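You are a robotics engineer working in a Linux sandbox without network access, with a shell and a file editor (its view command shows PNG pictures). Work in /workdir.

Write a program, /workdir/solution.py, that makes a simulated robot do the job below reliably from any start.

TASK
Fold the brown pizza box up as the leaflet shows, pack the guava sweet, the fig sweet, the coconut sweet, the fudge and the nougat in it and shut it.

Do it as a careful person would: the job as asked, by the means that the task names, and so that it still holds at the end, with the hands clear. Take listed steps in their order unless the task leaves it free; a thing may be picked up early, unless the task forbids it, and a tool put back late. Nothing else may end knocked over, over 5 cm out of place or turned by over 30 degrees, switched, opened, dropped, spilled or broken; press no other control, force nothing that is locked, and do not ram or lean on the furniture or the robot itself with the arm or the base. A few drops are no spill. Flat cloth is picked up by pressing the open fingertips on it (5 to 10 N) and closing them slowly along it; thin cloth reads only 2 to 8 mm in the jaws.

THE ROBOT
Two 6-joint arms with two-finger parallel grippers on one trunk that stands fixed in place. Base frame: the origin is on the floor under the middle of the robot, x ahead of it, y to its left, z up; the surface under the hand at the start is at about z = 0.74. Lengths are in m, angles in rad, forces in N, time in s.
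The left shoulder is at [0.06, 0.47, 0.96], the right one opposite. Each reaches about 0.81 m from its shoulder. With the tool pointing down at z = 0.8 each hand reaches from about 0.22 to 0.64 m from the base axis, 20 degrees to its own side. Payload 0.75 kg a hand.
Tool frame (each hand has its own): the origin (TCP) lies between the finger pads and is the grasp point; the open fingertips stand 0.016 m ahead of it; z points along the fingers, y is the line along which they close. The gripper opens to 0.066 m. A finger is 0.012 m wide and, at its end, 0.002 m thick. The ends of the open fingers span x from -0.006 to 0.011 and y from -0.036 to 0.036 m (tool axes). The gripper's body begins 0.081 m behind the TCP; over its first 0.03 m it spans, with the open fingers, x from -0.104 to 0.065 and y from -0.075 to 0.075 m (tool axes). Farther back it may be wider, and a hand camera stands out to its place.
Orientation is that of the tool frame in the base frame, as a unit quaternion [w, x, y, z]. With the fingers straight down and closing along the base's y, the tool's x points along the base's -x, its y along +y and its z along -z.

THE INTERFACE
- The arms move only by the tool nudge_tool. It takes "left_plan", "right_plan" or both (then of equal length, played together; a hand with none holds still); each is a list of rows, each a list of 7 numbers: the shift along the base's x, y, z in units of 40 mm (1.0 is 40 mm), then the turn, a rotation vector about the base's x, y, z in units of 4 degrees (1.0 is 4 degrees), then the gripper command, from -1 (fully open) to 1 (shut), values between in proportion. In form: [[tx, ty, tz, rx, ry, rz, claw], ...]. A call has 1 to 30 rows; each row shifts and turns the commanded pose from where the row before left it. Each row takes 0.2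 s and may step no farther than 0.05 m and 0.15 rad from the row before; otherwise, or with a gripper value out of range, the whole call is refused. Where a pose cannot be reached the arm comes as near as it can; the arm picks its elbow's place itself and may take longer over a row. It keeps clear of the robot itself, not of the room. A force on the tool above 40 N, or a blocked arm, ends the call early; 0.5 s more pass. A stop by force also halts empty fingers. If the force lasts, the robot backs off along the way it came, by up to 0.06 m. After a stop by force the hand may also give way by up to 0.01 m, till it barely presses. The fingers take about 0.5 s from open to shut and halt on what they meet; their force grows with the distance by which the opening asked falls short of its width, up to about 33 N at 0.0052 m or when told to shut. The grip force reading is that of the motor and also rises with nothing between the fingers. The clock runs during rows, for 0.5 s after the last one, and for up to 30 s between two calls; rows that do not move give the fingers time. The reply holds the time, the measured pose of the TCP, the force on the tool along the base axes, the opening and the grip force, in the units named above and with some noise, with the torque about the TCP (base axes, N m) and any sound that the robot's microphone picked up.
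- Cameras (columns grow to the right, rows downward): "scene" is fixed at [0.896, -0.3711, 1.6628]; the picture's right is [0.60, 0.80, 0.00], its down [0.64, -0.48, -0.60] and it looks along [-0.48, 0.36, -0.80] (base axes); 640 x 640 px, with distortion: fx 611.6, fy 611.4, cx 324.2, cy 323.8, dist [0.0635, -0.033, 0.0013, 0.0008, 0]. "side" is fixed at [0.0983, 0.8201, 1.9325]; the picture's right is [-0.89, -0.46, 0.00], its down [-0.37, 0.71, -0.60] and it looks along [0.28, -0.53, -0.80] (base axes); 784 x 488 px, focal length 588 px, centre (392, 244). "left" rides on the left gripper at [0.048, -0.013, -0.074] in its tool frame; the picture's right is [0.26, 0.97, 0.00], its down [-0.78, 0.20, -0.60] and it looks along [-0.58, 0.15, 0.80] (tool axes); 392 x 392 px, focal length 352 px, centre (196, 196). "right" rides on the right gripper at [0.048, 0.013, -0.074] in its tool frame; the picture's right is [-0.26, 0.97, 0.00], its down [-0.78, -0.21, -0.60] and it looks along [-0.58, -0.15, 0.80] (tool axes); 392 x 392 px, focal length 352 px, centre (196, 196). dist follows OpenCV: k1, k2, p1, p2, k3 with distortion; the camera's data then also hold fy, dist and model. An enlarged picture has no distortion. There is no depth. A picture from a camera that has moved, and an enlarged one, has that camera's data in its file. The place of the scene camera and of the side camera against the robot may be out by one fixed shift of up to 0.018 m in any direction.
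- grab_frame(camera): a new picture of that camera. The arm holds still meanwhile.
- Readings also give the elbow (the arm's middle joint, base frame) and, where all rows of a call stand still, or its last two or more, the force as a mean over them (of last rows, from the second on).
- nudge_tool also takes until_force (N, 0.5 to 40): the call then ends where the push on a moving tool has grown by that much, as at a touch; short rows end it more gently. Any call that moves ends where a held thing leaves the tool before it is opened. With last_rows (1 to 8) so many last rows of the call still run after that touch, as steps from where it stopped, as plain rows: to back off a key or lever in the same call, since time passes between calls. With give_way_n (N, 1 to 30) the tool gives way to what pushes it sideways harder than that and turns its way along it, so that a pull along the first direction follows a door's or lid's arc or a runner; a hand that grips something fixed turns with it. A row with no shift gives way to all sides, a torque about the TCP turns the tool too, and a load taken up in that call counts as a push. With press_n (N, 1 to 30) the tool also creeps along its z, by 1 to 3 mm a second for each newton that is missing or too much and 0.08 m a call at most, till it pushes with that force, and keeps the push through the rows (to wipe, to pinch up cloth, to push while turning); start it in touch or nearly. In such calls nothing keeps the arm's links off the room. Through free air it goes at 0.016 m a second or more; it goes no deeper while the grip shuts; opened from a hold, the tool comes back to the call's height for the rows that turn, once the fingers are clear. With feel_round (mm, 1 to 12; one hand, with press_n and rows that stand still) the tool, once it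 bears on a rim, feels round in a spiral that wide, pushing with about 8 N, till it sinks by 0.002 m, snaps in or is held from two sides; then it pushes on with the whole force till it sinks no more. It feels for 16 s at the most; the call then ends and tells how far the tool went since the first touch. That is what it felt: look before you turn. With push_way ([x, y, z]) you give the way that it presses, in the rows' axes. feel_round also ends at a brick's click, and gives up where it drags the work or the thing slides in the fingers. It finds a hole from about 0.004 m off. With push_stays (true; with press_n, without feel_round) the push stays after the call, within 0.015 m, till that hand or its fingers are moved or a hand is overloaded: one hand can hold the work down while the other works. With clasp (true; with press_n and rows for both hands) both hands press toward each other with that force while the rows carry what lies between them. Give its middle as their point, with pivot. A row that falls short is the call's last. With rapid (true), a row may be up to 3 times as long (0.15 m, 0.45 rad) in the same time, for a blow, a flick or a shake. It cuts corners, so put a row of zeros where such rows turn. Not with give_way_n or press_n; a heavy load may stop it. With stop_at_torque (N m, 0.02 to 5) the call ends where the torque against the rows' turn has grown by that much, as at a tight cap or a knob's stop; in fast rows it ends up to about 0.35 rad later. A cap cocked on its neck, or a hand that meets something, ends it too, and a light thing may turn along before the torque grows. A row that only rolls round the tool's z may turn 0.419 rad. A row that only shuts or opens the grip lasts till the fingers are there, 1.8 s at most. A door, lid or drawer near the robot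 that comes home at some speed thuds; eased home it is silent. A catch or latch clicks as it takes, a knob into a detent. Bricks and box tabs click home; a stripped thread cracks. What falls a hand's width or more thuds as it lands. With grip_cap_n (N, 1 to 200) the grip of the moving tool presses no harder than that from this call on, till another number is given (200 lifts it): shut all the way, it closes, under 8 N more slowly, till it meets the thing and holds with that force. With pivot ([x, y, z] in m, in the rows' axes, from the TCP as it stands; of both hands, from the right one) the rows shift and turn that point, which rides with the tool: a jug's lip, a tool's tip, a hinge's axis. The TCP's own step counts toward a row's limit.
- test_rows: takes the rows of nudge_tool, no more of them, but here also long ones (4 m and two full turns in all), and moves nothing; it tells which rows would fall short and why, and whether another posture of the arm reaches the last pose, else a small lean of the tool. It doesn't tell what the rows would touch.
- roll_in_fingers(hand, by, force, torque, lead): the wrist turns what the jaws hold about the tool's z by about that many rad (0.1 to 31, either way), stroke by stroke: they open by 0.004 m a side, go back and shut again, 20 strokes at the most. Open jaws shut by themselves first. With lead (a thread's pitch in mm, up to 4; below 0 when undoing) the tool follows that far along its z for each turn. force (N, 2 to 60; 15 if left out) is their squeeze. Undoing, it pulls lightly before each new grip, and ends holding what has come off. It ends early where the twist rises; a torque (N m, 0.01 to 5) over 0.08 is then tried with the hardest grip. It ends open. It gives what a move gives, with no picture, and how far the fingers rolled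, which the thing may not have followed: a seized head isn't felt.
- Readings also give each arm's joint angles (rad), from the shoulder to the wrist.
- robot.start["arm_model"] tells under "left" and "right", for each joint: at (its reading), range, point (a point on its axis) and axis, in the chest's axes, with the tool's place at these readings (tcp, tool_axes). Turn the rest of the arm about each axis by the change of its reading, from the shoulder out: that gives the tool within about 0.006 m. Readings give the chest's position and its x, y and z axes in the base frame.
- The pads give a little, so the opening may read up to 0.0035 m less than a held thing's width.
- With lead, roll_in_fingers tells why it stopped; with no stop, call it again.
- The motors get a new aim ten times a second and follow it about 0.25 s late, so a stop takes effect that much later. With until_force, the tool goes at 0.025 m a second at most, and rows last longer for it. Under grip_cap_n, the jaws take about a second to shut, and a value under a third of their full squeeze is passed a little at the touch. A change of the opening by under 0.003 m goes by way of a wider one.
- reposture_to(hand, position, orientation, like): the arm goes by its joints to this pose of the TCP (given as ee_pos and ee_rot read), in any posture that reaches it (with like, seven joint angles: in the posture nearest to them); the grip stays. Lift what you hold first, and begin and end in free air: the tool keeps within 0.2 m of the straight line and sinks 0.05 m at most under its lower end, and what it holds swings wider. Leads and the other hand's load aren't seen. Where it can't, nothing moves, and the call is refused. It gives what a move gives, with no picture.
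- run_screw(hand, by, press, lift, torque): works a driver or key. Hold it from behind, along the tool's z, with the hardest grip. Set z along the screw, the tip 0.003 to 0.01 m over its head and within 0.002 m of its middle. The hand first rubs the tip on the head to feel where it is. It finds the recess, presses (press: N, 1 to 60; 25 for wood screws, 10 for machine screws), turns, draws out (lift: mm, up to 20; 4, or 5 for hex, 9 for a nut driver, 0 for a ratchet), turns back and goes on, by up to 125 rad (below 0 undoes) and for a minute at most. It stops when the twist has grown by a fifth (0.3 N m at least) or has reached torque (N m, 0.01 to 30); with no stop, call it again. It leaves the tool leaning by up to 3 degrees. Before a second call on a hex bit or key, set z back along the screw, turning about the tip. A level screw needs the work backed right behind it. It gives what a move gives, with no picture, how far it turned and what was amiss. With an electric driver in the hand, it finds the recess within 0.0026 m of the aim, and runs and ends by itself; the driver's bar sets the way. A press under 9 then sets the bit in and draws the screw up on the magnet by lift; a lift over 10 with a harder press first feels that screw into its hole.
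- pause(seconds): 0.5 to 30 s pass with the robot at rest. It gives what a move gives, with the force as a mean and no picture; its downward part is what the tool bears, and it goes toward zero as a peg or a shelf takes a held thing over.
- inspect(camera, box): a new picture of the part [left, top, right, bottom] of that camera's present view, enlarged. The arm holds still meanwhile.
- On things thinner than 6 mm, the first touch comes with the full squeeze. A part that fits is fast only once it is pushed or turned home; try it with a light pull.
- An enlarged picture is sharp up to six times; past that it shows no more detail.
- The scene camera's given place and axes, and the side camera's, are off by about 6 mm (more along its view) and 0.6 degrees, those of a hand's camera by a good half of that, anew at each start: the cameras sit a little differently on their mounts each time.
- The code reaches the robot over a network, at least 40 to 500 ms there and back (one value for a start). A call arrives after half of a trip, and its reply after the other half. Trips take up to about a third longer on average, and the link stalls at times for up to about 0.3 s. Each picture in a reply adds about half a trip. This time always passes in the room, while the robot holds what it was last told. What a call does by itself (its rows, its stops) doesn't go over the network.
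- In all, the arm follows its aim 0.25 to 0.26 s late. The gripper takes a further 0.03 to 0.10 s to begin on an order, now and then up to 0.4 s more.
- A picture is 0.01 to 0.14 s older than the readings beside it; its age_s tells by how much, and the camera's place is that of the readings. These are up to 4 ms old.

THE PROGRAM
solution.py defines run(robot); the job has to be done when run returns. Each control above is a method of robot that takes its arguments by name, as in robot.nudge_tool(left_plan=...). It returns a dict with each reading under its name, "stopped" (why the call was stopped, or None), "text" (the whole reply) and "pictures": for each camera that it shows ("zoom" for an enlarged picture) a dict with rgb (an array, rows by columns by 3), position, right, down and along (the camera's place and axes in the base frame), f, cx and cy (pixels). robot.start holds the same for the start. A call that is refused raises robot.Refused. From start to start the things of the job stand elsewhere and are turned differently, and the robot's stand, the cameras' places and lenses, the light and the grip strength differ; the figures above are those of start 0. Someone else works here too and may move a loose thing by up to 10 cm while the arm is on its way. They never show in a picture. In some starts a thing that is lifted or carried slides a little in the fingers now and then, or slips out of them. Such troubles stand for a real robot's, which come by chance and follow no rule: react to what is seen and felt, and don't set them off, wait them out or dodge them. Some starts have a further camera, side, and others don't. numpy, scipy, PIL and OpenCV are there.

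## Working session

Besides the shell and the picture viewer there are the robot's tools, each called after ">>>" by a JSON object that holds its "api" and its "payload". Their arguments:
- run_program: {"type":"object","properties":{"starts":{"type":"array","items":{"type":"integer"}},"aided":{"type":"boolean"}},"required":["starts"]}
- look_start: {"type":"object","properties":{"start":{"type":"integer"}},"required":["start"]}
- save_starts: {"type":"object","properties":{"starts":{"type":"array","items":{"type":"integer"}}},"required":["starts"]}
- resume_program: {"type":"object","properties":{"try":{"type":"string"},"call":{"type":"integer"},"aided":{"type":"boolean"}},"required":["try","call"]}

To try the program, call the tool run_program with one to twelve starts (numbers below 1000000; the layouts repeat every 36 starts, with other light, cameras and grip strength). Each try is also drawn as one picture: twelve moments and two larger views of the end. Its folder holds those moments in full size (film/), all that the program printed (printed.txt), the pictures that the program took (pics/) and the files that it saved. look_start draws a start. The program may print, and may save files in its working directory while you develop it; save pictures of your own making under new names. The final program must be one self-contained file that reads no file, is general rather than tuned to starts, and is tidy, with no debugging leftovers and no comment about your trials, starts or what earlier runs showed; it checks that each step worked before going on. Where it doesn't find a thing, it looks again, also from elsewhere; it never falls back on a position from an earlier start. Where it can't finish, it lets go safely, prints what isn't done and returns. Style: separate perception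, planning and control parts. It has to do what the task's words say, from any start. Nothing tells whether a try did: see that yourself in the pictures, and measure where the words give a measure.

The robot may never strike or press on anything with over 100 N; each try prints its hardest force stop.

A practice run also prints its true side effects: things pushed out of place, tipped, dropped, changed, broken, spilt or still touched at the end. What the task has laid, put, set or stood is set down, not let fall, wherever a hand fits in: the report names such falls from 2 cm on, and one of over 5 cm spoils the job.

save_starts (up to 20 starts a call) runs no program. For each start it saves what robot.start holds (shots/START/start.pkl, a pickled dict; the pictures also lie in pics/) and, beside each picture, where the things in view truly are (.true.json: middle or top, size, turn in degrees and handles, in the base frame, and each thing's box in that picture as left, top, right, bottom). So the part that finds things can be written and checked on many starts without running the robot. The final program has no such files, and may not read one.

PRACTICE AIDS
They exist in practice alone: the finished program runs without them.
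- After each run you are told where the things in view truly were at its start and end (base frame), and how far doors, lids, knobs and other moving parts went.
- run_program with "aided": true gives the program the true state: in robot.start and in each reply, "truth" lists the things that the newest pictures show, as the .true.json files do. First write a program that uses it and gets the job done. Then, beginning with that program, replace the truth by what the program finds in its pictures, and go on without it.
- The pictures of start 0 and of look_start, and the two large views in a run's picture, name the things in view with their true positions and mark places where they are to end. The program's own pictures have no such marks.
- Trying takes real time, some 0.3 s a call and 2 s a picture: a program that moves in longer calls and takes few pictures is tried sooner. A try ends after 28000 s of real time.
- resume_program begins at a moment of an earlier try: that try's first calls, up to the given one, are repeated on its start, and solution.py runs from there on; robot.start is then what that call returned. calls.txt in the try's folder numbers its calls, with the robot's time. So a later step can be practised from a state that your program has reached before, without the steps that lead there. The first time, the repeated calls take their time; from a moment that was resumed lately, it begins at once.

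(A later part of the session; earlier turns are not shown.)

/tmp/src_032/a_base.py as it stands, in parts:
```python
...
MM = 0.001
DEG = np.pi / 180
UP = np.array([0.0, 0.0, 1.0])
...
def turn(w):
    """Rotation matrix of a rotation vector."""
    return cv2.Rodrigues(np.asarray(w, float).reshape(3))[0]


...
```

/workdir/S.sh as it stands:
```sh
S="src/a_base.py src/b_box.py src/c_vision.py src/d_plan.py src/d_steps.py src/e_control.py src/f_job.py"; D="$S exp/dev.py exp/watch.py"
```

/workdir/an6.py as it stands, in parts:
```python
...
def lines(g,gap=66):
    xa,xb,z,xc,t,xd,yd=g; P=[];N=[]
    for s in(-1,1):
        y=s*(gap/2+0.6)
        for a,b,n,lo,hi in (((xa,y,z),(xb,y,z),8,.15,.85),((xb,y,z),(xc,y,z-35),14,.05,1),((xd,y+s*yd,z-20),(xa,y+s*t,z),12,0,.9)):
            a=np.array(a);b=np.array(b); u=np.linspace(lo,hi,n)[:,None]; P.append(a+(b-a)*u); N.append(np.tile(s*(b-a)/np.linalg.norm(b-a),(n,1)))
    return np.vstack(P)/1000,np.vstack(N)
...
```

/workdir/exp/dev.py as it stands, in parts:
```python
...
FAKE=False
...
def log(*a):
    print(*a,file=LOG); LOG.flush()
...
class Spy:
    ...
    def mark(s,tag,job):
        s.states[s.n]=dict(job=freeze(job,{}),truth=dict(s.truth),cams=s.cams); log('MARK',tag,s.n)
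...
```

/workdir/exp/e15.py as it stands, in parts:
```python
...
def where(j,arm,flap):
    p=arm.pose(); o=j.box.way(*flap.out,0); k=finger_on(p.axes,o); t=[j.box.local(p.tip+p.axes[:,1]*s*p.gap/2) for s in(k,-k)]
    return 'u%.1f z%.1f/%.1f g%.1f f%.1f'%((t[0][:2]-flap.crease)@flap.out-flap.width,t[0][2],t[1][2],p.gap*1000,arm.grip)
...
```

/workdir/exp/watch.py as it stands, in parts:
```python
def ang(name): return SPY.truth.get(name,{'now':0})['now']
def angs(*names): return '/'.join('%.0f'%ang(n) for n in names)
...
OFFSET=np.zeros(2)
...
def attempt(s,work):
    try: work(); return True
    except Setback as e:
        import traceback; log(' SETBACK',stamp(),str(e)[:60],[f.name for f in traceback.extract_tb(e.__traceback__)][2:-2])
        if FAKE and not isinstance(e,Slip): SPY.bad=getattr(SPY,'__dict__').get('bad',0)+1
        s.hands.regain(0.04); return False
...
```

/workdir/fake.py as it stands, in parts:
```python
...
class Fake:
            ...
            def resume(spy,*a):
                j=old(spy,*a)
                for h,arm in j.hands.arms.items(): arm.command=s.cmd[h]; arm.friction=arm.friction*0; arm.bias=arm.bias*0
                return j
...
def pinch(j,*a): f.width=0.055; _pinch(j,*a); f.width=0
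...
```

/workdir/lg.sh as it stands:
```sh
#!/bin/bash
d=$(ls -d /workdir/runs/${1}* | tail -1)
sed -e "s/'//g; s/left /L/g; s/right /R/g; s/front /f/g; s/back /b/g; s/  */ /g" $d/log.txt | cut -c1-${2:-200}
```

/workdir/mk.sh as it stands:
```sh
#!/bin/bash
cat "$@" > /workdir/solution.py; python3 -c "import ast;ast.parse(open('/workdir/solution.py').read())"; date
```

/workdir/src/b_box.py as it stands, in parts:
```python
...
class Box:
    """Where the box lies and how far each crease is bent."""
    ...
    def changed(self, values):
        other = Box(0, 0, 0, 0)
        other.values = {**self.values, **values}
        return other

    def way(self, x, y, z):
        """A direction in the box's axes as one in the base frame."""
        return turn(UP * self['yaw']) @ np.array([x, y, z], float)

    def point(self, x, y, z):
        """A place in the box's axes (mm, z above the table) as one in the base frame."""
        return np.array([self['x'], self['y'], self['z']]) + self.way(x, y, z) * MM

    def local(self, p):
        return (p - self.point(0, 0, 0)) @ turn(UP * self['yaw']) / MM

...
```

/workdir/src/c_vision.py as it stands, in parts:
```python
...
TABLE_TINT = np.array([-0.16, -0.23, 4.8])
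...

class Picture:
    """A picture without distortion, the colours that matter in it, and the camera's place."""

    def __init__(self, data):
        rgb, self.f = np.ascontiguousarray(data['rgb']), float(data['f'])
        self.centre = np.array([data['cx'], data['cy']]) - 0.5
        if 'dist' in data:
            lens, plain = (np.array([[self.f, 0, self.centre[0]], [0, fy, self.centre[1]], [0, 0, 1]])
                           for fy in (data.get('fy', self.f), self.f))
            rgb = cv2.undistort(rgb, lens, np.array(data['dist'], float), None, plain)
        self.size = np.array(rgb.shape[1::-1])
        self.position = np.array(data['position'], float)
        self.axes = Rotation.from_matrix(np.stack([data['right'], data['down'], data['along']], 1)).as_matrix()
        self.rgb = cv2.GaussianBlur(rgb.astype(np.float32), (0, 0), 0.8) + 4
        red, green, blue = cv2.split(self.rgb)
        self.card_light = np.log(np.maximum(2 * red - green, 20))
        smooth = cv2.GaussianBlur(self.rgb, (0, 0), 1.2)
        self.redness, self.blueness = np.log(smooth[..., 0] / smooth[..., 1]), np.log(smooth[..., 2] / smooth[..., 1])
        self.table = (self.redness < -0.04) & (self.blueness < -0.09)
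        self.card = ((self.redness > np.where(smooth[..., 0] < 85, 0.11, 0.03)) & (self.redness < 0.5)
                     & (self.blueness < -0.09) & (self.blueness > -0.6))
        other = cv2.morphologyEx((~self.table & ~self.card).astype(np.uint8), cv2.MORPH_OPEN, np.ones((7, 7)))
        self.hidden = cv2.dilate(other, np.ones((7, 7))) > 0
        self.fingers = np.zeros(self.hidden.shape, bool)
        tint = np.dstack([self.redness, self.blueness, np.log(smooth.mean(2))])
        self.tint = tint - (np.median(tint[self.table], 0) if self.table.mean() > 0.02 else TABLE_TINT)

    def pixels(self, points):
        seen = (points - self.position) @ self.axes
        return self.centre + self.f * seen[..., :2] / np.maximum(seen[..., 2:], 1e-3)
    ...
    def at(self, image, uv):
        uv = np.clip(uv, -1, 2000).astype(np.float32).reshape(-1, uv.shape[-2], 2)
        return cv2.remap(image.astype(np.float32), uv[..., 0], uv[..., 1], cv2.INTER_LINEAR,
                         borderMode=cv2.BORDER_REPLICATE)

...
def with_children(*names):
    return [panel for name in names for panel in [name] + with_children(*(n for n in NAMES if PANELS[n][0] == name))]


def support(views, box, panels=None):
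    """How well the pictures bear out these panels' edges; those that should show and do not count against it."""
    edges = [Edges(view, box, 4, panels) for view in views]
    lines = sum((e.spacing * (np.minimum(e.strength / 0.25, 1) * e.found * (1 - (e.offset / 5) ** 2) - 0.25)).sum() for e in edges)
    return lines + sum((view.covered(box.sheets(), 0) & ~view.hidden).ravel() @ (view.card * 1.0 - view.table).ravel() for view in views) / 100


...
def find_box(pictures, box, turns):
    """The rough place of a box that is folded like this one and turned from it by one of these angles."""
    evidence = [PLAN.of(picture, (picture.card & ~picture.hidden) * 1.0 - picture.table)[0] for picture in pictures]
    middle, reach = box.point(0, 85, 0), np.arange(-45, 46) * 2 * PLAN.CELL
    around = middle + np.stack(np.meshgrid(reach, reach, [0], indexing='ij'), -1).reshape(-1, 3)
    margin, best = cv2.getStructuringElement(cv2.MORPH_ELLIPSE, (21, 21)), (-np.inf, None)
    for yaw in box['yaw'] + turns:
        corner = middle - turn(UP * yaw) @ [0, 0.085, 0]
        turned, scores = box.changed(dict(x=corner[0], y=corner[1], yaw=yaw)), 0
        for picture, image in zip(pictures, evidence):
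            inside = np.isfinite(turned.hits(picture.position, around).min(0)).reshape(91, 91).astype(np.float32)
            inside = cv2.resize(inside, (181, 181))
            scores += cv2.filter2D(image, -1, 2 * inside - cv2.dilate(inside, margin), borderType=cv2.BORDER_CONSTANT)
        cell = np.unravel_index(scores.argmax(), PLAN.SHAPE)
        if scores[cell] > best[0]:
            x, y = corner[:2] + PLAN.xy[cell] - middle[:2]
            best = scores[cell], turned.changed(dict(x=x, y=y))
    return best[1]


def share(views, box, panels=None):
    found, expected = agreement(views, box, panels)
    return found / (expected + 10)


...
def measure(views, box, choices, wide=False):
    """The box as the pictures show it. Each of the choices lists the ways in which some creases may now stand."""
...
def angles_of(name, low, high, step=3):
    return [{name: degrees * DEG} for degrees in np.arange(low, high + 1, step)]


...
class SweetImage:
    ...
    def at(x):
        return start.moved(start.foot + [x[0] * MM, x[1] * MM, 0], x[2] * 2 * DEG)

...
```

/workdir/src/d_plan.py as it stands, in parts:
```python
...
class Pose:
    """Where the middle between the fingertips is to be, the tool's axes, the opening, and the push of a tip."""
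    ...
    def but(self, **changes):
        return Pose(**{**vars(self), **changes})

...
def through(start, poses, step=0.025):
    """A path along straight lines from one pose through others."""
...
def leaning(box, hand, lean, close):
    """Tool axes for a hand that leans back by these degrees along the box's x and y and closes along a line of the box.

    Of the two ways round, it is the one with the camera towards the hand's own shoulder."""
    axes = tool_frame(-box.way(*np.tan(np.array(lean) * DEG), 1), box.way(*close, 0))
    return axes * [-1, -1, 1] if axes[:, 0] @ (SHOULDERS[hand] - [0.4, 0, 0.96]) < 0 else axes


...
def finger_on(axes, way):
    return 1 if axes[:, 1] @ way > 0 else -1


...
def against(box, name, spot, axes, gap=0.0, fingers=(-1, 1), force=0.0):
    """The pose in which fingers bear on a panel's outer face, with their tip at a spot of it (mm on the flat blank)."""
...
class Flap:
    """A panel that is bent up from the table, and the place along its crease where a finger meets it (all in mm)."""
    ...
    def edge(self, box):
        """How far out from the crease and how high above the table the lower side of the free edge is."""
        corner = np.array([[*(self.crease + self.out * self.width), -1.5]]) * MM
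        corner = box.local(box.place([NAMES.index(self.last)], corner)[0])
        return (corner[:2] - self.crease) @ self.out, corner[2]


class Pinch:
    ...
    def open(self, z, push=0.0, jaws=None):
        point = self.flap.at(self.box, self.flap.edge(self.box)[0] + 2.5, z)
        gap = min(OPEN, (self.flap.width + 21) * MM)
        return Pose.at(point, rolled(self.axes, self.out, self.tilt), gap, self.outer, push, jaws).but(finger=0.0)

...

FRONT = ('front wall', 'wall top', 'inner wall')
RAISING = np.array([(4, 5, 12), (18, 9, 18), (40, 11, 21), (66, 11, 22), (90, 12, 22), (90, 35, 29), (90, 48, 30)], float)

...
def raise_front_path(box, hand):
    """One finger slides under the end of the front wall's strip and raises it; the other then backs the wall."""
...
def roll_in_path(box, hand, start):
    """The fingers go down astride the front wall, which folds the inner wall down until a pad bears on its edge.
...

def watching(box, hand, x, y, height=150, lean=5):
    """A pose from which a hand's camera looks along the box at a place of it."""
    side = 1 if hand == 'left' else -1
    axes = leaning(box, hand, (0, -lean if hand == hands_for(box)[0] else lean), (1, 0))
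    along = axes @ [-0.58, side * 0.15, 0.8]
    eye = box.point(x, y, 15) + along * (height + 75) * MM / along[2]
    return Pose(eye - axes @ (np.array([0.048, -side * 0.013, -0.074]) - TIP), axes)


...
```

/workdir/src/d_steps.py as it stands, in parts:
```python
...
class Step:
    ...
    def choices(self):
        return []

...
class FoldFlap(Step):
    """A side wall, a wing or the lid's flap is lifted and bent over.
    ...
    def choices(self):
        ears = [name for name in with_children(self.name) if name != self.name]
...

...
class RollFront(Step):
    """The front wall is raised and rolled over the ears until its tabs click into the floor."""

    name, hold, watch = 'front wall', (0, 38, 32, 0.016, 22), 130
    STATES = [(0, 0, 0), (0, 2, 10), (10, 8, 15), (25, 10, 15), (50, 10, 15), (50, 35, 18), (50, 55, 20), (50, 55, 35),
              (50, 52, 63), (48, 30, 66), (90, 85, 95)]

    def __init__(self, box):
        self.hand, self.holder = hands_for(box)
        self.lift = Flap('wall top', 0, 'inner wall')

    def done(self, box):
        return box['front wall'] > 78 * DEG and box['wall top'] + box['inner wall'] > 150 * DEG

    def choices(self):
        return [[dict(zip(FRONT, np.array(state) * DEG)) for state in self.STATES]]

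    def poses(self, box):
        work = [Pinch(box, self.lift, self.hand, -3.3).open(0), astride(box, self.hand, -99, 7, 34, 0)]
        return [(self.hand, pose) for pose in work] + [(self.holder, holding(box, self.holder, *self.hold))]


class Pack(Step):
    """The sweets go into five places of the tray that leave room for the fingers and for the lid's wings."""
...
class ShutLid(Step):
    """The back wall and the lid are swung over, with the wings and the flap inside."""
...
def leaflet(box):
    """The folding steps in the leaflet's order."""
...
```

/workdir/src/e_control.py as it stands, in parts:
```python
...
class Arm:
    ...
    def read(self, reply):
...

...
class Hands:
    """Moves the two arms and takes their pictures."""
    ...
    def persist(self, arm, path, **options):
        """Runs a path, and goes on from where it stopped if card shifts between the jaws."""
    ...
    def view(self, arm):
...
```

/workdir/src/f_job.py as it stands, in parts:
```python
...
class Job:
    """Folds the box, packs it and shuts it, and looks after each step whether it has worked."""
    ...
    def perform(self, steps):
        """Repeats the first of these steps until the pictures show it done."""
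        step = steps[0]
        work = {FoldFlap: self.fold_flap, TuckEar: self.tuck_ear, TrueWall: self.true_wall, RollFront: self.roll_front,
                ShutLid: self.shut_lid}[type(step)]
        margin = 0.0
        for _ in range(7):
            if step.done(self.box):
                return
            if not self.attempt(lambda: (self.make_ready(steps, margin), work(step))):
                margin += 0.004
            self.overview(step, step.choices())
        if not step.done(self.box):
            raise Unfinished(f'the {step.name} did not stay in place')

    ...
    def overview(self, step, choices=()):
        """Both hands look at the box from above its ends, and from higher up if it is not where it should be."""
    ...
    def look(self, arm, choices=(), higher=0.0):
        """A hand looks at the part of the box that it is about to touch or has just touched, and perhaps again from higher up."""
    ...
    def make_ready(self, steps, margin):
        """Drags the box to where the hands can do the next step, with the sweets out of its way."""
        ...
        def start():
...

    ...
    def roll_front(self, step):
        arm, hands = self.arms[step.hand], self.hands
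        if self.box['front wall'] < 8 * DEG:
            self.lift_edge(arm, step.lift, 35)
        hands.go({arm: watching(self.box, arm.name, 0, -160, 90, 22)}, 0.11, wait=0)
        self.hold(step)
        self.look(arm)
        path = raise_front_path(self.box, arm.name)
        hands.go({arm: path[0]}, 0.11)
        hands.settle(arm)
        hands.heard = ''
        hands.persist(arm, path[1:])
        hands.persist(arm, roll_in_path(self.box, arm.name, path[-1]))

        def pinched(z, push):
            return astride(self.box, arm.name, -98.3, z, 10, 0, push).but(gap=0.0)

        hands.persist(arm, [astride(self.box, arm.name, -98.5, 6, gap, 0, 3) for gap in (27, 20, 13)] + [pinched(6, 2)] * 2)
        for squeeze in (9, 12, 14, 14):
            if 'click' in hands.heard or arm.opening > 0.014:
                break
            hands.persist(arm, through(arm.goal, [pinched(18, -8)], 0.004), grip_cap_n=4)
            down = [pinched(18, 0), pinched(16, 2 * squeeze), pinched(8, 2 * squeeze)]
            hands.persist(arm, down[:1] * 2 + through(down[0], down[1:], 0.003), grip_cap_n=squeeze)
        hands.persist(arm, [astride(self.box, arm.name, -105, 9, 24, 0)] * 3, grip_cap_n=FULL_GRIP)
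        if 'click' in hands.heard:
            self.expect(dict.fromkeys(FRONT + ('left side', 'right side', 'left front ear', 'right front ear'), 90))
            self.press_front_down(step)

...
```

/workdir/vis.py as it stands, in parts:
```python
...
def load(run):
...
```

View /workdir/v/a.png

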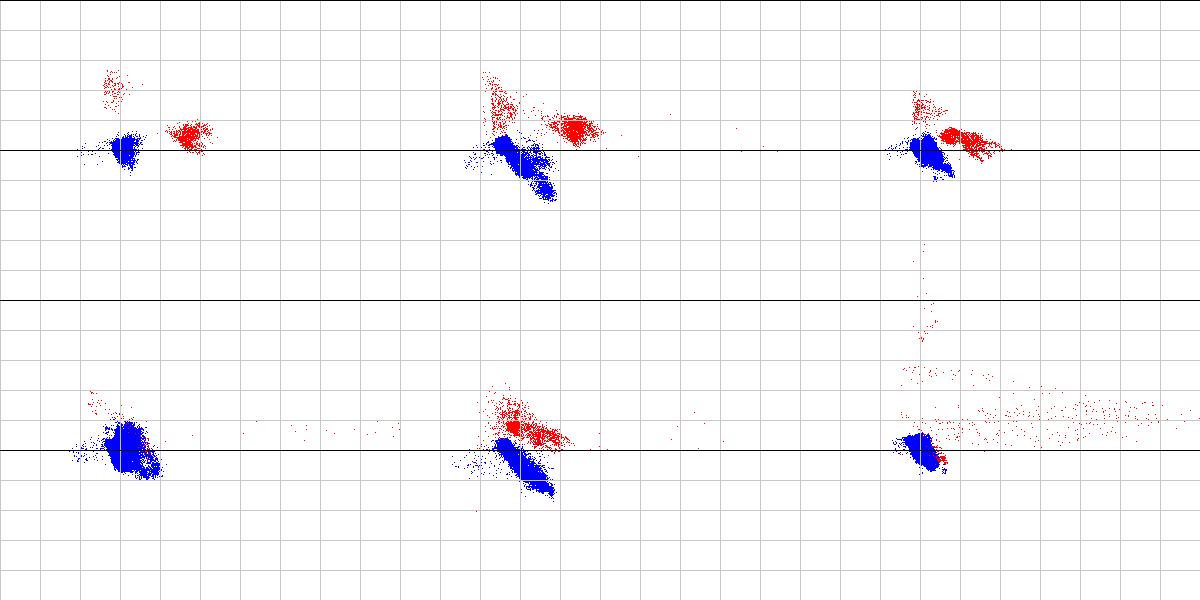

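```bash
cd /workdir; cp -r src /tmp/src_033; python3 - <<'E'
import re
def sub(f,a,b):
    s=open(f).read(); assert s.count(a)==1,(f,a,s.count(a)); open(f,'w').write(s.replace(a,b))
f='src/c_vision.py'
sub(f,'''        red, green, blue = cv2.split(self.rgb)
        self.card_light = np.log(np.maximum(2 * red - green, 20))
        smooth = cv2.GaussianBlur(self.rgb, (0, 0), 1.2)
        self.redness, self.blueness = np.log(smooth[..., 0] / smooth[..., 1]), np.log(smooth[..., 2] / smooth[..., 1])
        self.table = (self.redness < -0.04) & (self.blueness < -0.09)
        self.card = ((self.redness > np.where(smooth[..., 0] < 85, 0.11, 0.03)) & (self.redness < 0.5)
                     & (self.blueness < -0.09) & (self.blueness > -0.6))
        other = cv2.morphologyEx((~self.table & ~self.card).astype(np.uint8), cv2.MORPH_OPEN, np.ones((7, 7)))
        self.hidden = cv2.dilate(other, np.ones((7, 7))) > 0
        self.fingers = np.zeros(self.hidden.shape, bool)
        tint = np.dstack([self.redness, self.blueness, np.log(smooth.mean(2))])
        self.tint = tint - (np.median(tint[self.table], 0) if self.table.mean() > 0.02 else TABLE_TINT)
''','''        smooth = cv2.GaussianBlur(self.rgb, (0, 0), 1.2)
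        redness, blueness = np.log(smooth[..., 0] / smooth[..., 1]), np.log(smooth[..., 2] / smooth[..., 1])
        self.table = (redness < -0.04) & (blueness < -0.09)
        tint = np.dstack([redness, blueness, np.log(smooth.mean(2))])
        self.tint = tint - (np.median(tint[self.table], 0) if self.table.mean() > 0.02 else TABLE_TINT)
        floor = solid((self.tint @ [1, 0.8, 0] > 0.395) & (self.tint[..., 0] < 0.6) & (np.abs(self.tint[..., 1] - 0.05) < 0.1))
        self.bare = self.table | floor
        self.card = ((redness > np.where(smooth[..., 0] < 85, 0.11, 0.03)) & (redness < 0.5) & (blueness < -0.09)
                     & (blueness > -0.6) & ~floor)
        self.card_light = np.log(np.maximum(self.rgb @ [2, -1, 0], 20)) - 0.7 * cv2.GaussianBlur(floor * 1.0, (0, 0), 1)
        self.hidden = cv2.dilate(solid(~self.bare & ~self.card).astype(np.uint8), np.ones((7, 7))) > 0
        self.fingers = np.zeros(self.hidden.shape, bool)
''')
sub(f,'''class Picture:
''','''def solid(mask):
    """A mask without its specks and thin lines."""
    return cv2.morphologyEx(mask.astype(np.uint8), cv2.MORPH_OPEN, np.ones((7, 7))) > 0


class Picture:
''')
sub(f,"(view.card * 1.0 - view.table).ravel()","(view.card * 1.0 - view.bare).ravel()")
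sub(f,"* 1.0 - picture.table)[0]","* 1.0 - picture.bare)[0]")
f='src/d_plan.py'
s=open(f).read(); a=s.index("RAISING = "); b=s.index("def watching(")
s=s[:a]+'''# the three creases (degrees), how far from its crease a fingertip bears on the inner wall (mm), the hand's lean
ROLLING = np.array([(4, 5, 12, 45, 30), (18, 9, 18, 45, 30), (40, 11, 21, 38, 30), (66, 11, 22, 24, 30), (90, 12, 20, 11, 30),
                    (90, 40, 22, 13, 30), (90, 70, 26, 16, 30), (90, 92, 30, 20, 30), (90, 92, 45, 28, 16), (90, 92, 54, 38, 2)], float)
ASTRIDE = 34


def astride(box, hand, y, z, gap, lean, push=0.0):
    """A pose astride the front wall, given by its outer fingertip's place and the opening (mm)."""
    axes = leaning(box, hand, (0, -lean), (0, 1))
    return Pose.at(box.point(0, y, z), axes, gap * MM, finger_on(axes, box.way(0, -1, 0)), push).but(finger=0.0)


def rolling_pose(box, hand, stage):
    """The hand at a stage of rolling the front wall. At first the strip's edge rides on the back of the shut fingers.

    Then the inner fingertip wipes over the strip from close by the wall's top, so that both creases there give."""
    *angles, reach, lean = (np.interp(stage, np.arange(len(ROLLING)), column) for column in ROLLING.T)
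    state = box.changed({name: max(angle * DEG, box[name] if stage < 4 else 0) for name, angle in zip(FRONT, angles)})
    axes = leaning(box, hand, (0, -lean), (0, 1))
    inner = finger_on(axes, box.way(0, 1, 0))
    if sum(state[name] for name in FRONT) < 80 * DEG:
        flap = Flap('wall top', 0, 'inner wall')
        along_back = axes[:, 2] * np.cos(19.4 * DEG) - axes[:, 1] * inner * np.sin(19.4 * DEG)
        return Pose(flap.at(box, *flap.edge(state)) + (along_back * 16 - axes[:, 1] * inner * 1.5) * MM, axes, 0.0)
    pose = against(state, 'inner wall', (0, -151.5 - reach), axes, 0.0, (inner,), 110 / (reach + 7) if stage > 3.5 else 2.0)
    gap = np.interp(stage, [2.5, 3.75], [0, ASTRIDE * MM])
    return Pose(pose.tip - axes[:, 1] * inner * gap / 2, axes, gap, pose.push, inner * gap / 2)


def roll_front_path(box, hand):
    """One finger gets under the front wall's strip, raises it and folds it in, while the other comes to back the wall.

    The opening changes in wide steps only, since the jaws make a small change by way of a wider opening."""
    if box['wall top'] + box['inner wall'] > 62 * DEG:
        first, upright = astride(box, hand, -168, 20, 66, 38), astride(box, hand, -99, 38, 66, 38)
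        path = [first] + through(first, [astride(box, hand, -118, 24, 66, 38), upright], 0.005)
        path += [astride(box, hand, -99, 38, gap, 38) for gap in (56, 46, 40, ASTRIDE)]
        path += through(path[-1], [rolling_pose(box, hand, 6.5)], 0.004)
        path += [rolling_pose(box, hand, stage) for stage in np.arange(6.75, len(ROLLING) - 0.9, 0.25)]
    else:
        path = [rolling_pose(box, hand, stage) for stage in np.arange(0, len(ROLLING) - 0.9, 0.25)]
        flap = Flap('wall top', 0, 'inner wall')
        edge_out, edge_z = flap.edge(box)
        low = np.clip(edge_z - 9, 1, box.local(path[0].tip)[2])
        outside, under = (path[0].but(tip=flap.at(box, edge_out + offset, low)) for offset in (7, -9))
        path = [outside] + through(outside, [under, path[0]], 0.005) + path[1:]
    return path + through(path[-1], [astride(box, hand, -99, 7, ASTRIDE, 0, 5)], 0.004)


'''+s[b:]
open(f,'w').write(s)
f='src/f_job.py'
sub(f,"path = raise_front_path(self.box, arm.name)","path = roll_front_path(self.box, arm.name)")
sub(f,"        hands.persist(arm, roll_in_path(self.box, arm.name, path[-1]))\n","")
sub('src/d_steps.py',"(48, 30, 66), (90, 85, 95)]","(48, 30, 66), (48, 4, 76), (90, 85, 95)]")
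E
cat > /tmp/a.py <<'E'
exec(open('/workdir/vis.py').read())
box=Box(.385,.03,.74,np.pi).changed({'inner wall':12*DEG,'wall top':2*DEG})
for p in roll_front_path(box,'left'):
    f=finger_on(p.axes,box.way(0,1,0)); print(box.local(p.tip+p.axes[:,1]*f*p.gap/2)[1:].round(),box.local(p.tip-p.axes[:,1]*f*p.gap/2)[1:].round(),round(p.gap*1000),(p.push@turn(UP*np.pi))[1:].round(),end=' | ')
print()
L=load('033_start48')
for s in L:
    if s['tag']=='overview' and s['n']>100:
        prior=s['box'].changed({'right side':87*DEG,'right front ear':0,'right back ear':0}); st=FoldFlap(prior,'right side'); b=measure(s['views'],prior,st.choices())
        print(s['n'],[round(b[n]/DEG) for n in with_children('right side')],[s['truth'][n]['now'] for n in with_children('right side')],round(share(s['views'],b),2))
E
python3 /tmp/a.py
```

```text
[-203.    2.] [-203.    2.] 0 [0. 0.] | [-199.    2.] [-199.    2.] 0 [0. 0.] | [-195.    2.] [-195.    2.] 0 [0. 0.] | [-191.    2.] [-191.    2.] 0 [0. 0.] | [-187.    2.] [-187.    2.] 0 [0. 0.] | [-189.    3.] [-189.    3.] 0 [0. 0.] | [-192.    4.] [-192.    4.] 0 [0. 0.] | [-190.   12.] [-190.   12.] 0 [0. 0.] | [-187.   20.] [-187.   20.] 0 [0. 0.] | [-184.   27.] [-184.   27.] 0 [0. 0.] | [-180.   34.] [-180.   34.] 0 [0. 0.] | [-174.   42.] [-174.   42.] 0 [0. 0.] | [-167.   50.] [-167.   50.] 0 [0. 0.] | [-160.   57.] [-160.   57.] 0 [0. 0.] | [-151.   64.] [-151.   64.] 0 [0. 0.] | [-142.   70.] [-142.   70.] 0 [0. 0.] | [-134.   77.] [-134.   77.] 0 [2. 0.] | [-125.   77.] [-131.   74.] 7 [ 2. -0.] | [-116.   76.] [-128.   69.] 14 [ 2. -0.] | [-109.   75.] [-127.   65.] 20 [ 2. -1.] | [-103.   73.] [-126.   59.] 27 [ 2. -1.] | [-97.  70.] [-126.   53.] 34 [ 5. -2.] | [-91.  67.] [-121.   50.] 34 [ 5. -3.] | [-88.  66.] [-118.   49.] 34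 [ 5. -4.] | [-86.  65.] [-115.   48.] 34 [ 4. -4.] | [-83.  64.] [-113.   47.] 34 [ 3. -5.] | [-81.  62.] [-111.   45.] 34 [ 3. -5.] | [-79.  60.] [-108.   43.] 34 [ 2. -5.] | [-77.  58.] [-106.   41.] 34 [ 1. -5.] | [-75.  55.] [-105.   38.] 34 [ 0. -5.] | [-74.  52.] [-103.   35.] 34 [-0. -5.] | [-73.  49.] [-102.   32.] 34 [-1. -4.] | [-72.  46.] [-102.   29.] 34 [-1. -4.] | [-72.  43.] [-101.   26.] 34 [-2. -4.] | [-72.  40.] [-101.   23.] 34 [-2. -3.] | [-71.  38.] [-101.   22.] 34 [-2. -3.] | [-70.  35.] [-101.   22.] 34 [-2. -3.] | [-70.  33.] [-102.   21.] 34 [-2. -2.] | [-69.  30.] [-102.   20.] 34 [-2. -2.] | [-68.  27.] [-102.   20.] 34 [-2. -2.] | [-68.  24.] [-101.   19.] 34 [-2. -2.] | [-67.  22.] [-101.   18.] 34 [-2. -2.] | [-67.  19.] [-101.   17.] 34 [-2. -1.] | [-66.  15.] [-100.   14.] 34 [-1. -3.] | [-66.  11.] [-100.   10.] 34 [-1. -4.] | [-65.   7.] [-99.   7.] 34 [ 0. -5.] | 
107 [86, -20, -23] [88.1, -21.2, -21.2] 0.73
118 [90, -25, -32] [91.5, -29.0, -29.0] 0.75
128 [91, -31, -41] [93.3, -35.1, -35.1] 0.73
140 [92, -32, -39] [93.6, -36.1, -36.1] 0.74
151 [92, -32, -41] [93.7, -36.3, -36.3] 0.75
161 [92, -32, -42] [93.7, -36.4, -36.4] 0.71
173 [92, -32, -42] [93.7, -36.8, -36.9] 0.75
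```

```bash
cd /workdir; sed -i 's/^ASTRIDE = 34/ASTRIDE = 32/' src/d_plan.py; cat >> exp/watch.py <<'E'
def auto(robot,cands):
    cam=list(robot.start['pictures'])[0]; p=np.array(robot.start['pictures'][cam]['position'])
    for run,n in cands:
        for s in pickle.load(open('/workdir/runs/%s/shots.pkl'%run,'rb')):
            if s['n']==n and cam in s['pics'] and np.abs(np.array(s['pics'][cam]['position'])-p).max()<1e-3: log('RESUME',run,n); return run,resume(robot,run,n)
    if FAKE: return cands[0][0],resume(robot,*cands[0])
def tips(a):
    p=a.pose(); return [JOB.box.local(p.tip+p.axes[:,1]*f*p.gap/2).round(1) for f in(-1,1)]
TRACE={}
_send=Hands.send
def send(s,plans,**k):
    import traceback
    names=[f.name for f in traceback.extract_stack()]; hit=[n for n in TRACE if n in names and 'settle' not in names and 'go' not in names and 'hold' not in names]
    try: _send(s,plans,**k)
    finally:
        if hit and not FAKE:
            T=SPY.truth['box']; d=JOB.box.local(np.array(T['centre'])+np.r_[OFFSET,0])[:2].round(1)
            for a in list(plans)[-1:]: log('   ',SPY.n,angs(*TRACE[hit[0]]),'d',d,'g%.1f'%(a.opening*1000),'f%.0f'%a.grip,*tips(a),'F',(a.force@turn(UP*JOB.box['yaw'])).round())
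Hands.send=send
E
cat > exp/e22.py <<'E'
@guarded
def main(robot):
    run,j=auto(robot,[('033_start45',162),('033_start36',234)])
    steps=leaflet(j.box)+[Pack(),ShutLid(j.box)]
    if '45' in run:
        TRACE['roll_front']=FRONT
        step=steps[8]; j.make_ready(steps[8:],0)
        _p=Hands.persist
        def persist(s,arm,path,**k):
            for i in range(0,len(path),8 if len(path)>20 else 30): _p(s,arm,path[i:i+(8 if len(path)>20 else 30)],**k)
        Hands.persist=persist
        _l=Job.lift_edge
        def lift(s,*a): _l(s,*a); SPY.mark('lifted',s)
        Job.lift_edge=lift
        j.attempt(lambda: j.roll_front(step)); j.overview(step,step.choices()); SPY.mark('rolled',j)
    else:
        step=steps[9]; j.make_ready(steps[9:],0); arm=j.arms[step.hand]; SPY.mark('ready',j)
        TRACE['pinch']=('left lid wing','lid','back wall')
        log('cal',arm.calibration.values*1000)
        for tilt in(-3.3,-5,-2):
            log('tilt',tilt); j.pinch(arm,step.lift,tilt,27); j.look(arm,[angles_of(step.name,-2,43)],0.07)
            if ang(step.name)>8: break
E
. ./S.sh; ./mk.sh $D exp/e22.py; python3 fake.py 9 033_start45 162 | tail
```

```text
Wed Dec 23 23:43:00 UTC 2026
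NEAR 180 roll_front {hands rails-blob: 20}
time 64.8 calls 186
```

>>> {"api": "resume_program", "payload": {"try": "033_start45", "call": 162, "aided": true}}

```text
start 45: the program ran to its end; ended at 472 s after 60 calls; force stops 0; side effects: sweets box right dust is still touched; picture: runs/034_start45/film.png
truly, at the start (base frame, m): brown pizza box middle [0.433, 0.09, 0.741], turned 175.0 degrees; guava sweet middle [0.379, 0.387, 0.753], turned -56.0 degrees; brown pizza box inside top [0.433, 0.088, 0.743], turned 175.0 degrees; fig sweet middle [0.539, 0.345, 0.754], turned -34.0 degrees; coconut sweet middle [0.48, 0.498, 0.751], turned 0.0 degrees; fudge middle [0.36, -0.462, 0.752], turned 131.0 degrees; nougat middle [0.744, -0.282, 0.752], turned -173.0 degrees; brown pizza box inner wall middle [0.448, 0.264, 0.741], turned to 0.0 degrees (shut 90.0, open 0.0); brown pizza box wall top middle [0.446, 0.238, 0.741], turned to -0.0 degrees (shut 90.0, open 0.0); brown pizza box front wall middle [0.444, 0.21, 0.741], turned to -0.0 degrees (shut 90.0, open 0.0); brown pizza box right front ear middle [0.329, 0.222, 0.741], turned to -0.0 degrees (shut 90.0, open 0.0); brown pizza box left front ear middle [0.559, 0.202, 0.741], turned to -0.0 degrees (shut 90.0, open 0.0); brown pizza box right back ear middle [0.307, -0.019, 0.741], turned to 0.0 degrees (shut 90.0, open 0.0); brown pizza box right lid wing middle [0.306, -0.139, 0.741], turned to 0.0 degrees (shut 90.0, open 0.0); brown pizza box lid middle [0.412, -0.145, 0.741], turned to 0.0 degrees (shut 90.0, open 0.0); brown pizza box back wall middle [0.422, -0.03, 0.741], turned to -0.0 degrees (shut 90.0, open 0.0)
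truly, at the end (base frame, m): brown pizza box middle [0.352, 0.138, 0.799], turned 127.0 degrees; guava sweet middle [0.379, 0.387, 0.753], turned -56.0 degrees; brown pizza box inside top [0.35, 0.137, 0.8], turned 127.0 degrees; fig sweet middle [0.539, 0.345, 0.754], turned -34.0 degrees; coconut sweet middle [0.48, 0.498, 0.751], turned 0.0 degrees; fudge middle [0.36, -0.462, 0.752], turned 131.0 degrees; nougat middle [0.744, -0.282, 0.752], turned -173.0 degrees; brown pizza box inner wall middle [0.393, 0.21, 0.898], turned to 79.4 degrees (shut 90.0, open 0.0); brown pizza box wall top middle [0.413, 0.22, 0.888], turned to 5.5 degrees (shut 90.0, open 0.0); brown pizza box front wall middle [0.413, 0.21, 0.862], turned to 50.1 degrees (shut 90.0, open 0.0); brown pizza box right front ear middle [0.362, 0.245, 0.84], turned to 89.7 degrees (shut 90.0, open 0.0); brown pizza box left front ear middle [0.435, 0.15, 0.88], turned to 88.7 degrees (shut 90.0, open 0.0); brown pizza box right side middle [0.287, 0.205, 0.792], turned to 90.5 degrees (shut 90.0, open 0.0); brown pizza box left side middle [0.393, 0.067, 0.849], turned to 87.0 degrees (shut 90.0, open 0.0); brown pizza box right back ear middle [0.244, 0.124, 0.76], turned to 90.0 degrees (shut 90.0, open 0.0); brown pizza box left lid wing middle [0.258, -0.099, 0.741], turned to 0.3 degrees (shut 90.0, open 0.0)
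truly, parts that move: brown pizza box inner wall turns from 90 (shut) to 0 (open) degrees: 0 at the start, 0 to 140.4 on the way, 79.4 at the end; brown pizza box wall top turns from 90 (shut) to 0 (open) degrees: -0 at the start, -0 to 15.1 on the way, 5.5 at the end; brown pizza box front wall turns from 90 (shut) to 0 (open) degrees: -0 at the start, -0.2 to 90.6 on the way, 50.1 at the end; brown pizza box right front ear turns from 90 (shut) to 0 (open) degrees: -0 at the start, -61.4 to 167.4 on the way, 89.7 at the end; brown pizza box left front ear turns from 90 (shut) to 0 (open) degrees: -0 at the start, -71.3 to 163.5 on the way, 88.7 at the end; brown pizza box right back ear turns from 90 (shut) to 0 (open) degrees: 0 at the start, -61.4 to 168.8 on the way, 90 at the end; brown pizza box right lid wing turns from 90 (shut) to 0 (open) degrees: 0 at the start, 0 to 0.3 on the way, 0.2 at the end; brown pizza box lid turns from 90 (shut) to 0 (open) degrees: 0 at the start, -0.1 to 0.1 on the way, -0.1 at the end
```

>>> {"api": "resume_program", "payload": {"try": "033_start36", "call": 234, "aided": true}}

```text
start 36: the program ran to its end; ended at 628 s after 44 calls; force stops 0; side effects: none; picture: runs/035_start36/film.png
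truly, at the start (base frame, m): brown pizza box middle [0.454, 0.057, 0.741], turned -173.0 degrees; guava sweet middle [0.345, 0.392, 0.753], turned -28.0 degrees; brown pizza box inside top [0.454, 0.055, 0.743], turned -173.0 degrees; fig sweet middle [0.481, 0.362, 0.754], turned 159.0 degrees; coconut sweet middle [0.449, 0.479, 0.751], turned -16.0 degrees; fudge middle [0.399, -0.388, 0.752], turned -64.0 degrees; nougat middle [0.537, -0.393, 0.752], turned 78.0 degrees; brown pizza box inner wall middle [0.433, 0.231, 0.741], turned to 0.0 degrees (shut 90.0, open 0.0); brown pizza box wall top middle [0.436, 0.204, 0.741], turned to -0.0 degrees (shut 90.0, open 0.0); brown pizza box left front ear middle [0.554, 0.193, 0.741], turned to -0.0 degrees (shut 90.0, open 0.0); brown pizza box front wall middle [0.439, 0.177, 0.741], turned to -0.0 degrees (shut 90.0, open 0.0); brown pizza box right back ear middle [0.354, -0.076, 0.741], turned to 0.0 degrees (shut 90.0, open 0.0); brown pizza box right side middle [0.339, 0.043, 0.741], turned to 0.0 degrees (shut 90.0, open 0.0); brown pizza box right lid wing middle [0.378, -0.194, 0.741], turned to 0.0 degrees (shut 90.0, open 0.0); brown pizza box right front ear middle [0.324, 0.164, 0.741], turned to -0.0 degrees (shut 90.0, open 0.0); brown pizza box back wall middle [0.469, -0.063, 0.741], turned to -0.0 degrees (shut 90.0, open 0.0)
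truly, at the end (base frame, m): brown pizza box middle [0.377, 0.057, 0.742], turned -180.0 degrees; guava sweet middle [0.345, 0.392, 0.753], turned -28.0 degrees; brown pizza box inside top [0.377, 0.055, 0.743], turned -180.0 degrees; fig sweet middle [0.481, 0.362, 0.754], turned 159.0 degrees; coconut sweet middle [0.449, 0.479, 0.751], turned -16.0 degrees; fudge middle [0.426, -0.447, 0.752], turned 1.0 degrees; nougat middle [0.537, -0.393, 0.752], turned 78.0 degrees; brown pizza box left lid wing middle [0.485, -0.182, 0.742], turned to 0.6 degrees (shut 90.0, open 0.0); brown pizza box wall top middle [0.377, 0.151, 0.79], turned to 88.6 degrees (shut 90.0, open 0.0); brown pizza box lid middle [0.379, -0.179, 0.741], turned to 0.1 degrees (shut 90.0, open 0.0); brown pizza box front wall middle [0.377, 0.154, 0.766], turned to 89.4 degrees (shut 90.0, open 0.0); brown pizza box right front ear middle [0.314, 0.15, 0.766], turned to 89.6 degrees (shut 90.0, open 0.0); brown pizza box inner wall middle [0.377, 0.147, 0.766], turned to 90.5 degrees (shut 90.0, open 0.0); brown pizza box lid flap middle [0.38, -0.29, 0.742], turned to 0.6 degrees (shut 90.0, open 0.0); brown pizza box left back ear middle [0.442, -0.035, 0.765], turned to 90.5 degrees (shut 90.0, open 0.0); brown pizza box left front ear middle [0.438, 0.151, 0.765], turned to 89.6 degrees (shut 90.0, open 0.0)
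truly, parts that move: brown pizza box inner wall turns from 90 (shut) to 0 (open) degrees: 0 at the start, 0 to 109.4 on the way, 90.5 at the end; brown pizza box wall top turns from 90 (shut) to 0 (open) degrees: -0 at the start, -0 to 97 on the way, 88.6 at the end; brown pizza box left front ear turns from 90 (shut) to 0 (open) degrees: -0 at the start, -76 to 166.8 on the way, 89.6 at the end; brown pizza box front wall turns from 90 (shut) to 0 (open) degrees: -0 at the start, -0.2 to 90.6 on the way, 89.4 at the end; brown pizza box right back ear turns from 90 (shut) to 0 (open) degrees: 0 at the start, -51.9 to 165.7 on the way, 90.7 at the end; brown pizza box right side turns from 90 (shut) to 0 (open) degrees: 0 at the start, 0 to 152.5 on the way, 89.9 at the end; brown pizza box right lid wing turns from 90 (shut) to 0 (open) degrees: 0 at the start, 0 to 0.4 on the way, 0.3 at the end; brown pizza box right front ear turns from 90 (shut) to 0 (open) degrees: -0 at the start, -51.9 to 163.8 on the way, 89.6 at the end
```

```bash
cd /workdir; for r in $(ls runs | tail -2); do echo $r; ./lg.sh $r 150; done
```

```text
034_start45
RESUME 033_start45 162
 166 0/1/-0 d [-0.9 -0. ] g65.7 f0 [ -0.4 -133.7 3.6] [ -0.3 -199.3 -0.1] F [-2. 1. 28.]
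 167 -0/1/-0 d [-0.8 -2. ] g56.0 f8 [ -0.4 -142.6 2.8] [ -0.1 -198.5 0.1] F [ 1. -5. 27.]
 168 -0/3/1 d [-0.8 -3. ] g54.9 f8 [ -0.2 -142.6 2.7] [ -0.1 -197.5 2.9] F [ 6. -12. 26.]
 169 -0/7/7 d [-0.8 -2. ] g54.5 f8 [ -0.5 -142.4 3. ] [ -0.3 -196.3 11.1] F [ 6. -13. 27.]
 170 -0/15/30 d [-1.8 -2.1] g52.4 f8 [ -1. -141.7 4.2] [ -0.9 -184.8 33.9] F [ 8. -17. 30.]
 171 -0/1/9 d [-1.9 -0.1] g57.2 f0 [ -1.3 -137.1 17.5] [ -0.7 -184.2 50. ] F [-6. 7. -4.]
 172 -0/1/9 d [-1.9 -0.1] g66.1 f0 [ -1.9 -132.8 48.9] [ -1.9 -198.7 44.8] F [-3. 2. 0.]
 look IW 9(9)
 180 -0/1/9 d [-1.3 0.1] g66.1 f0 [ 1.1 -133.3 4.2] [ 0.9 -199.2 -0.1] F [ 4. -0. 24.]
 181 -0/1/9 d [-1.2 -2.9] g52.0 f8 [ 0.4 -147.2 2.6] [ 0.7 -199.1 -0. ] F [ 6. -7. 31.]
 182 0/1/9 d [-1.3 -1.9] g56.9 f0 [ -0.9 -139.4 19.6] [ -0.9 -196.1 15.9] F [-1. 1. -3.]
 183 0/1/9 d [-1.3 -1.9] g65.5 f0 [ -0.4 -136. 46.5] [ -0.5 -201.4 42.4] F [ 2. -1. -2.]
 look IW 10(9)
 190 0/1/9 d [-0.2 -0.2] g65.3 f0 [ 0.4 -133.7 3.2] [ -0.1 -198.9 -0. ] F [ 1. 2. 26.]
 191 -0/1/9 d [-1.1 -4.2] g59.6 f9 [ 0.2 -139.5 2.6] [ 0.2 -199.1 -0.1] F [ 5. -4. 28.]
 192 -0/2/11 d [-1.1 -4.2] g59.0 f8 [ -0.1 -139.2 2.8] [ -0.1 -198.2 3.1] F [ 7. -14. 27.]
 193 -0/6/19 d [-1.1 -4.2] g58.1 f8 [ -0.1 -138.9 3.2] [ -0.1 -196.3 12.1] F [ 5. -12. 26.]
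 194 -0/10/49 d [-1.1 -4.2] g53.3 f8 [ -0.5 -138.3 4.5] [ -0.6 -182.2 34.8] F [ 6. -15. 28.]
 195 -0/2/21 d [-1.2 -2.2] g58.0 f0 [ 1. -133.2 17.4] [ 0.7 -180.9 50.5] F [-4. 4. -4.]
 196 -0/2/21 d [-1.2 -2.2] g66.1 f0 [ -0.9 -131.5 46.9] [ -1.5 -197.5 43.6] F [-2. 1. -1.]
 look IW 20(21)
MARK lifted 199
 206 4/3/23 d [0.4 2.2] g0.0 f22 [ 1.2 -188. 21.2] [ 1.2 -188. 21.2] F [ 1. -2. -5.]
 207 38/12/43 d [0.4 3.2] g0.0 f22 [ 2. -134.3 76.7] [ 2. -134.3 76.7] F [ 1. -4. -5.]
 208 64/15/70 d [0.4 3.2] g32.2 f0 [ 0.8 -85.6 69.5] [ 1. -113.4 53.2] F [ 9. -12. 15.]
 209 75/15/108 d [0.4 3.2] g32.8 f1 [ 0.8 -72.9 45.6] [ 1. -101.3 29.1] F [ 4. -2. 8.]
 210 86/11/124 d [0.4 3.2] g32.9 f4 [ -0.4 -63.2 31.4] [ -0.4 -95.5 25.5] F [5. 1. 8.]
 211 90/11/139 d [0.4 3.2] g32.0 f2 [ 4.9 -67.1 4.2] [ 4.8 -99.1 4.1] F [ 6. -4. 3.]
 212 91/11/140 d [1.4 2.2] g23.9 f27 [ 6.8 -69.9 3.6] [ 6.6 -93.8 3.2] F [-8. 19. -7.]
 213 90/9/137 d [ 3.4 -1.8] g27.4 f14 [ 7.9 -70.8 5.4] [ 7.7 -98.2 5.1] F [-4. 14. -7.]
 rolled 90/9/137
 ov #222 t471 at 376,59,182 err 27,-82,55 sh0.05 FW 10(50) WT 8(6) IW 15(79)
MARK rolled 222
035_start36
RESUME 033_start36 234
 drag to at 378,50,180 err -0,-4,-1
 ov #242 t557 at 382,51,181 err 1,-0,-1 sh0.73 
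MARK ready 242
cal [ 14.7 1.4 5.4 -54.7 12.5 63.4 -0.2 0.7 2.7 -2.4 -1.1 2.6 2.8 1.1]
tilt -3.3
 247 0/0/-0 d [1.4 1.6] g60.1 f0 [-129.9 255.5 -0.5] [-69.9 255.5 2.9] F [ 3. 4. 23.]
 248 0/0/-0 d [0.4 2.6] g54.9 f9 [-128.9 255.5 -0.6] [-74.1 255.5 2.2] F [ 2. 3. 22.]
 249 4/0/-0 d [1.4 2.6] g54.6 f8 [-125.7 256.2 2.4] [-71.1 255.9 2.6] F [-13. -3. 15.]
 250 0/0/-0 d [1.4 1.6] g38.7 f0 [-109.9 255.8 8.2] [-71.5 255.9 2.9] F [-3. 0. 21.]
 251 0/0/-0 d [1.4 1.6] g44.0 f0 [-118.5 254.8 28. ] [-75. 255.1 21.3] F [ 2. 0. -3.]
 252 0/0/-0 d [1.4 1.6] g60.5 f0 [-128.4 254.6 42.7] [-68.1 255. 46.4] F [3. 1. 0.]
 look LLW -1(0)
tilt -5
 260 0/0/-0 d [0.6 2.2] g60.1 f0 [-127.4 255.4 -0.5] [-67.5 255.5 4.9] F [ 3. 0. 21.]
 261 0/0/-0 d [2.6 1.2] g37.5 f9 [-121.5 256.7 -0.3] [-84.2 257.1 2.4] F [-6. -2. 17.]
 262 0/-0/-0 d [2.6 1.2] g42.5 f0 [-120.5 257.1 20.6] [-78.1 257. 24.3] F [-2. -1. -4.]
 263 0/-0/-0 d [2.6 1.2] g60.5 f0 [-129.5 255.8 45.2] [-69.2 255.8 50.3] F [-4. -3. 0.]
 look LLW -0(0)
tilt -2
 270 0/0/-0 d [0.6 1.8] g60.5 f0 [-127.1 256.3 0.2] [-66.6 256.3 2.6] F [-2. -1. 22.]
 271 0/0/-0 d [0.6 1.8] g59.8 f9 [-126.5 256.4 0.2] [-66.8 256.4 2.6] F [-3. -2. 25.]
 272 3/0/-0 d [3.6 2.8] g59.8 f8 [-122.3 257.6 2.1] [-62.5 257.4 2.8] F [-12. -4. 16.]
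 273 1/0/-0 d [3.6 2.8] g43.4 f0 [-105.9 257. 8.2] [-62.9 257.3 2.7] F [-1. -0. 21.]
 274 1/0/-0 d [4.6 1.8] g48.0 f0 [-114.9 254.8 26.9] [-67.5 255.1 19.8] F [ 2. 0. -4.]
 275 1/0/-0 d [4.6 1.8] g60.5 f0 [-127.8 256.4 45.1] [-67.3 256.4 47.6] F [ 2. 1. -1.]
 look LLW -1(1)
```

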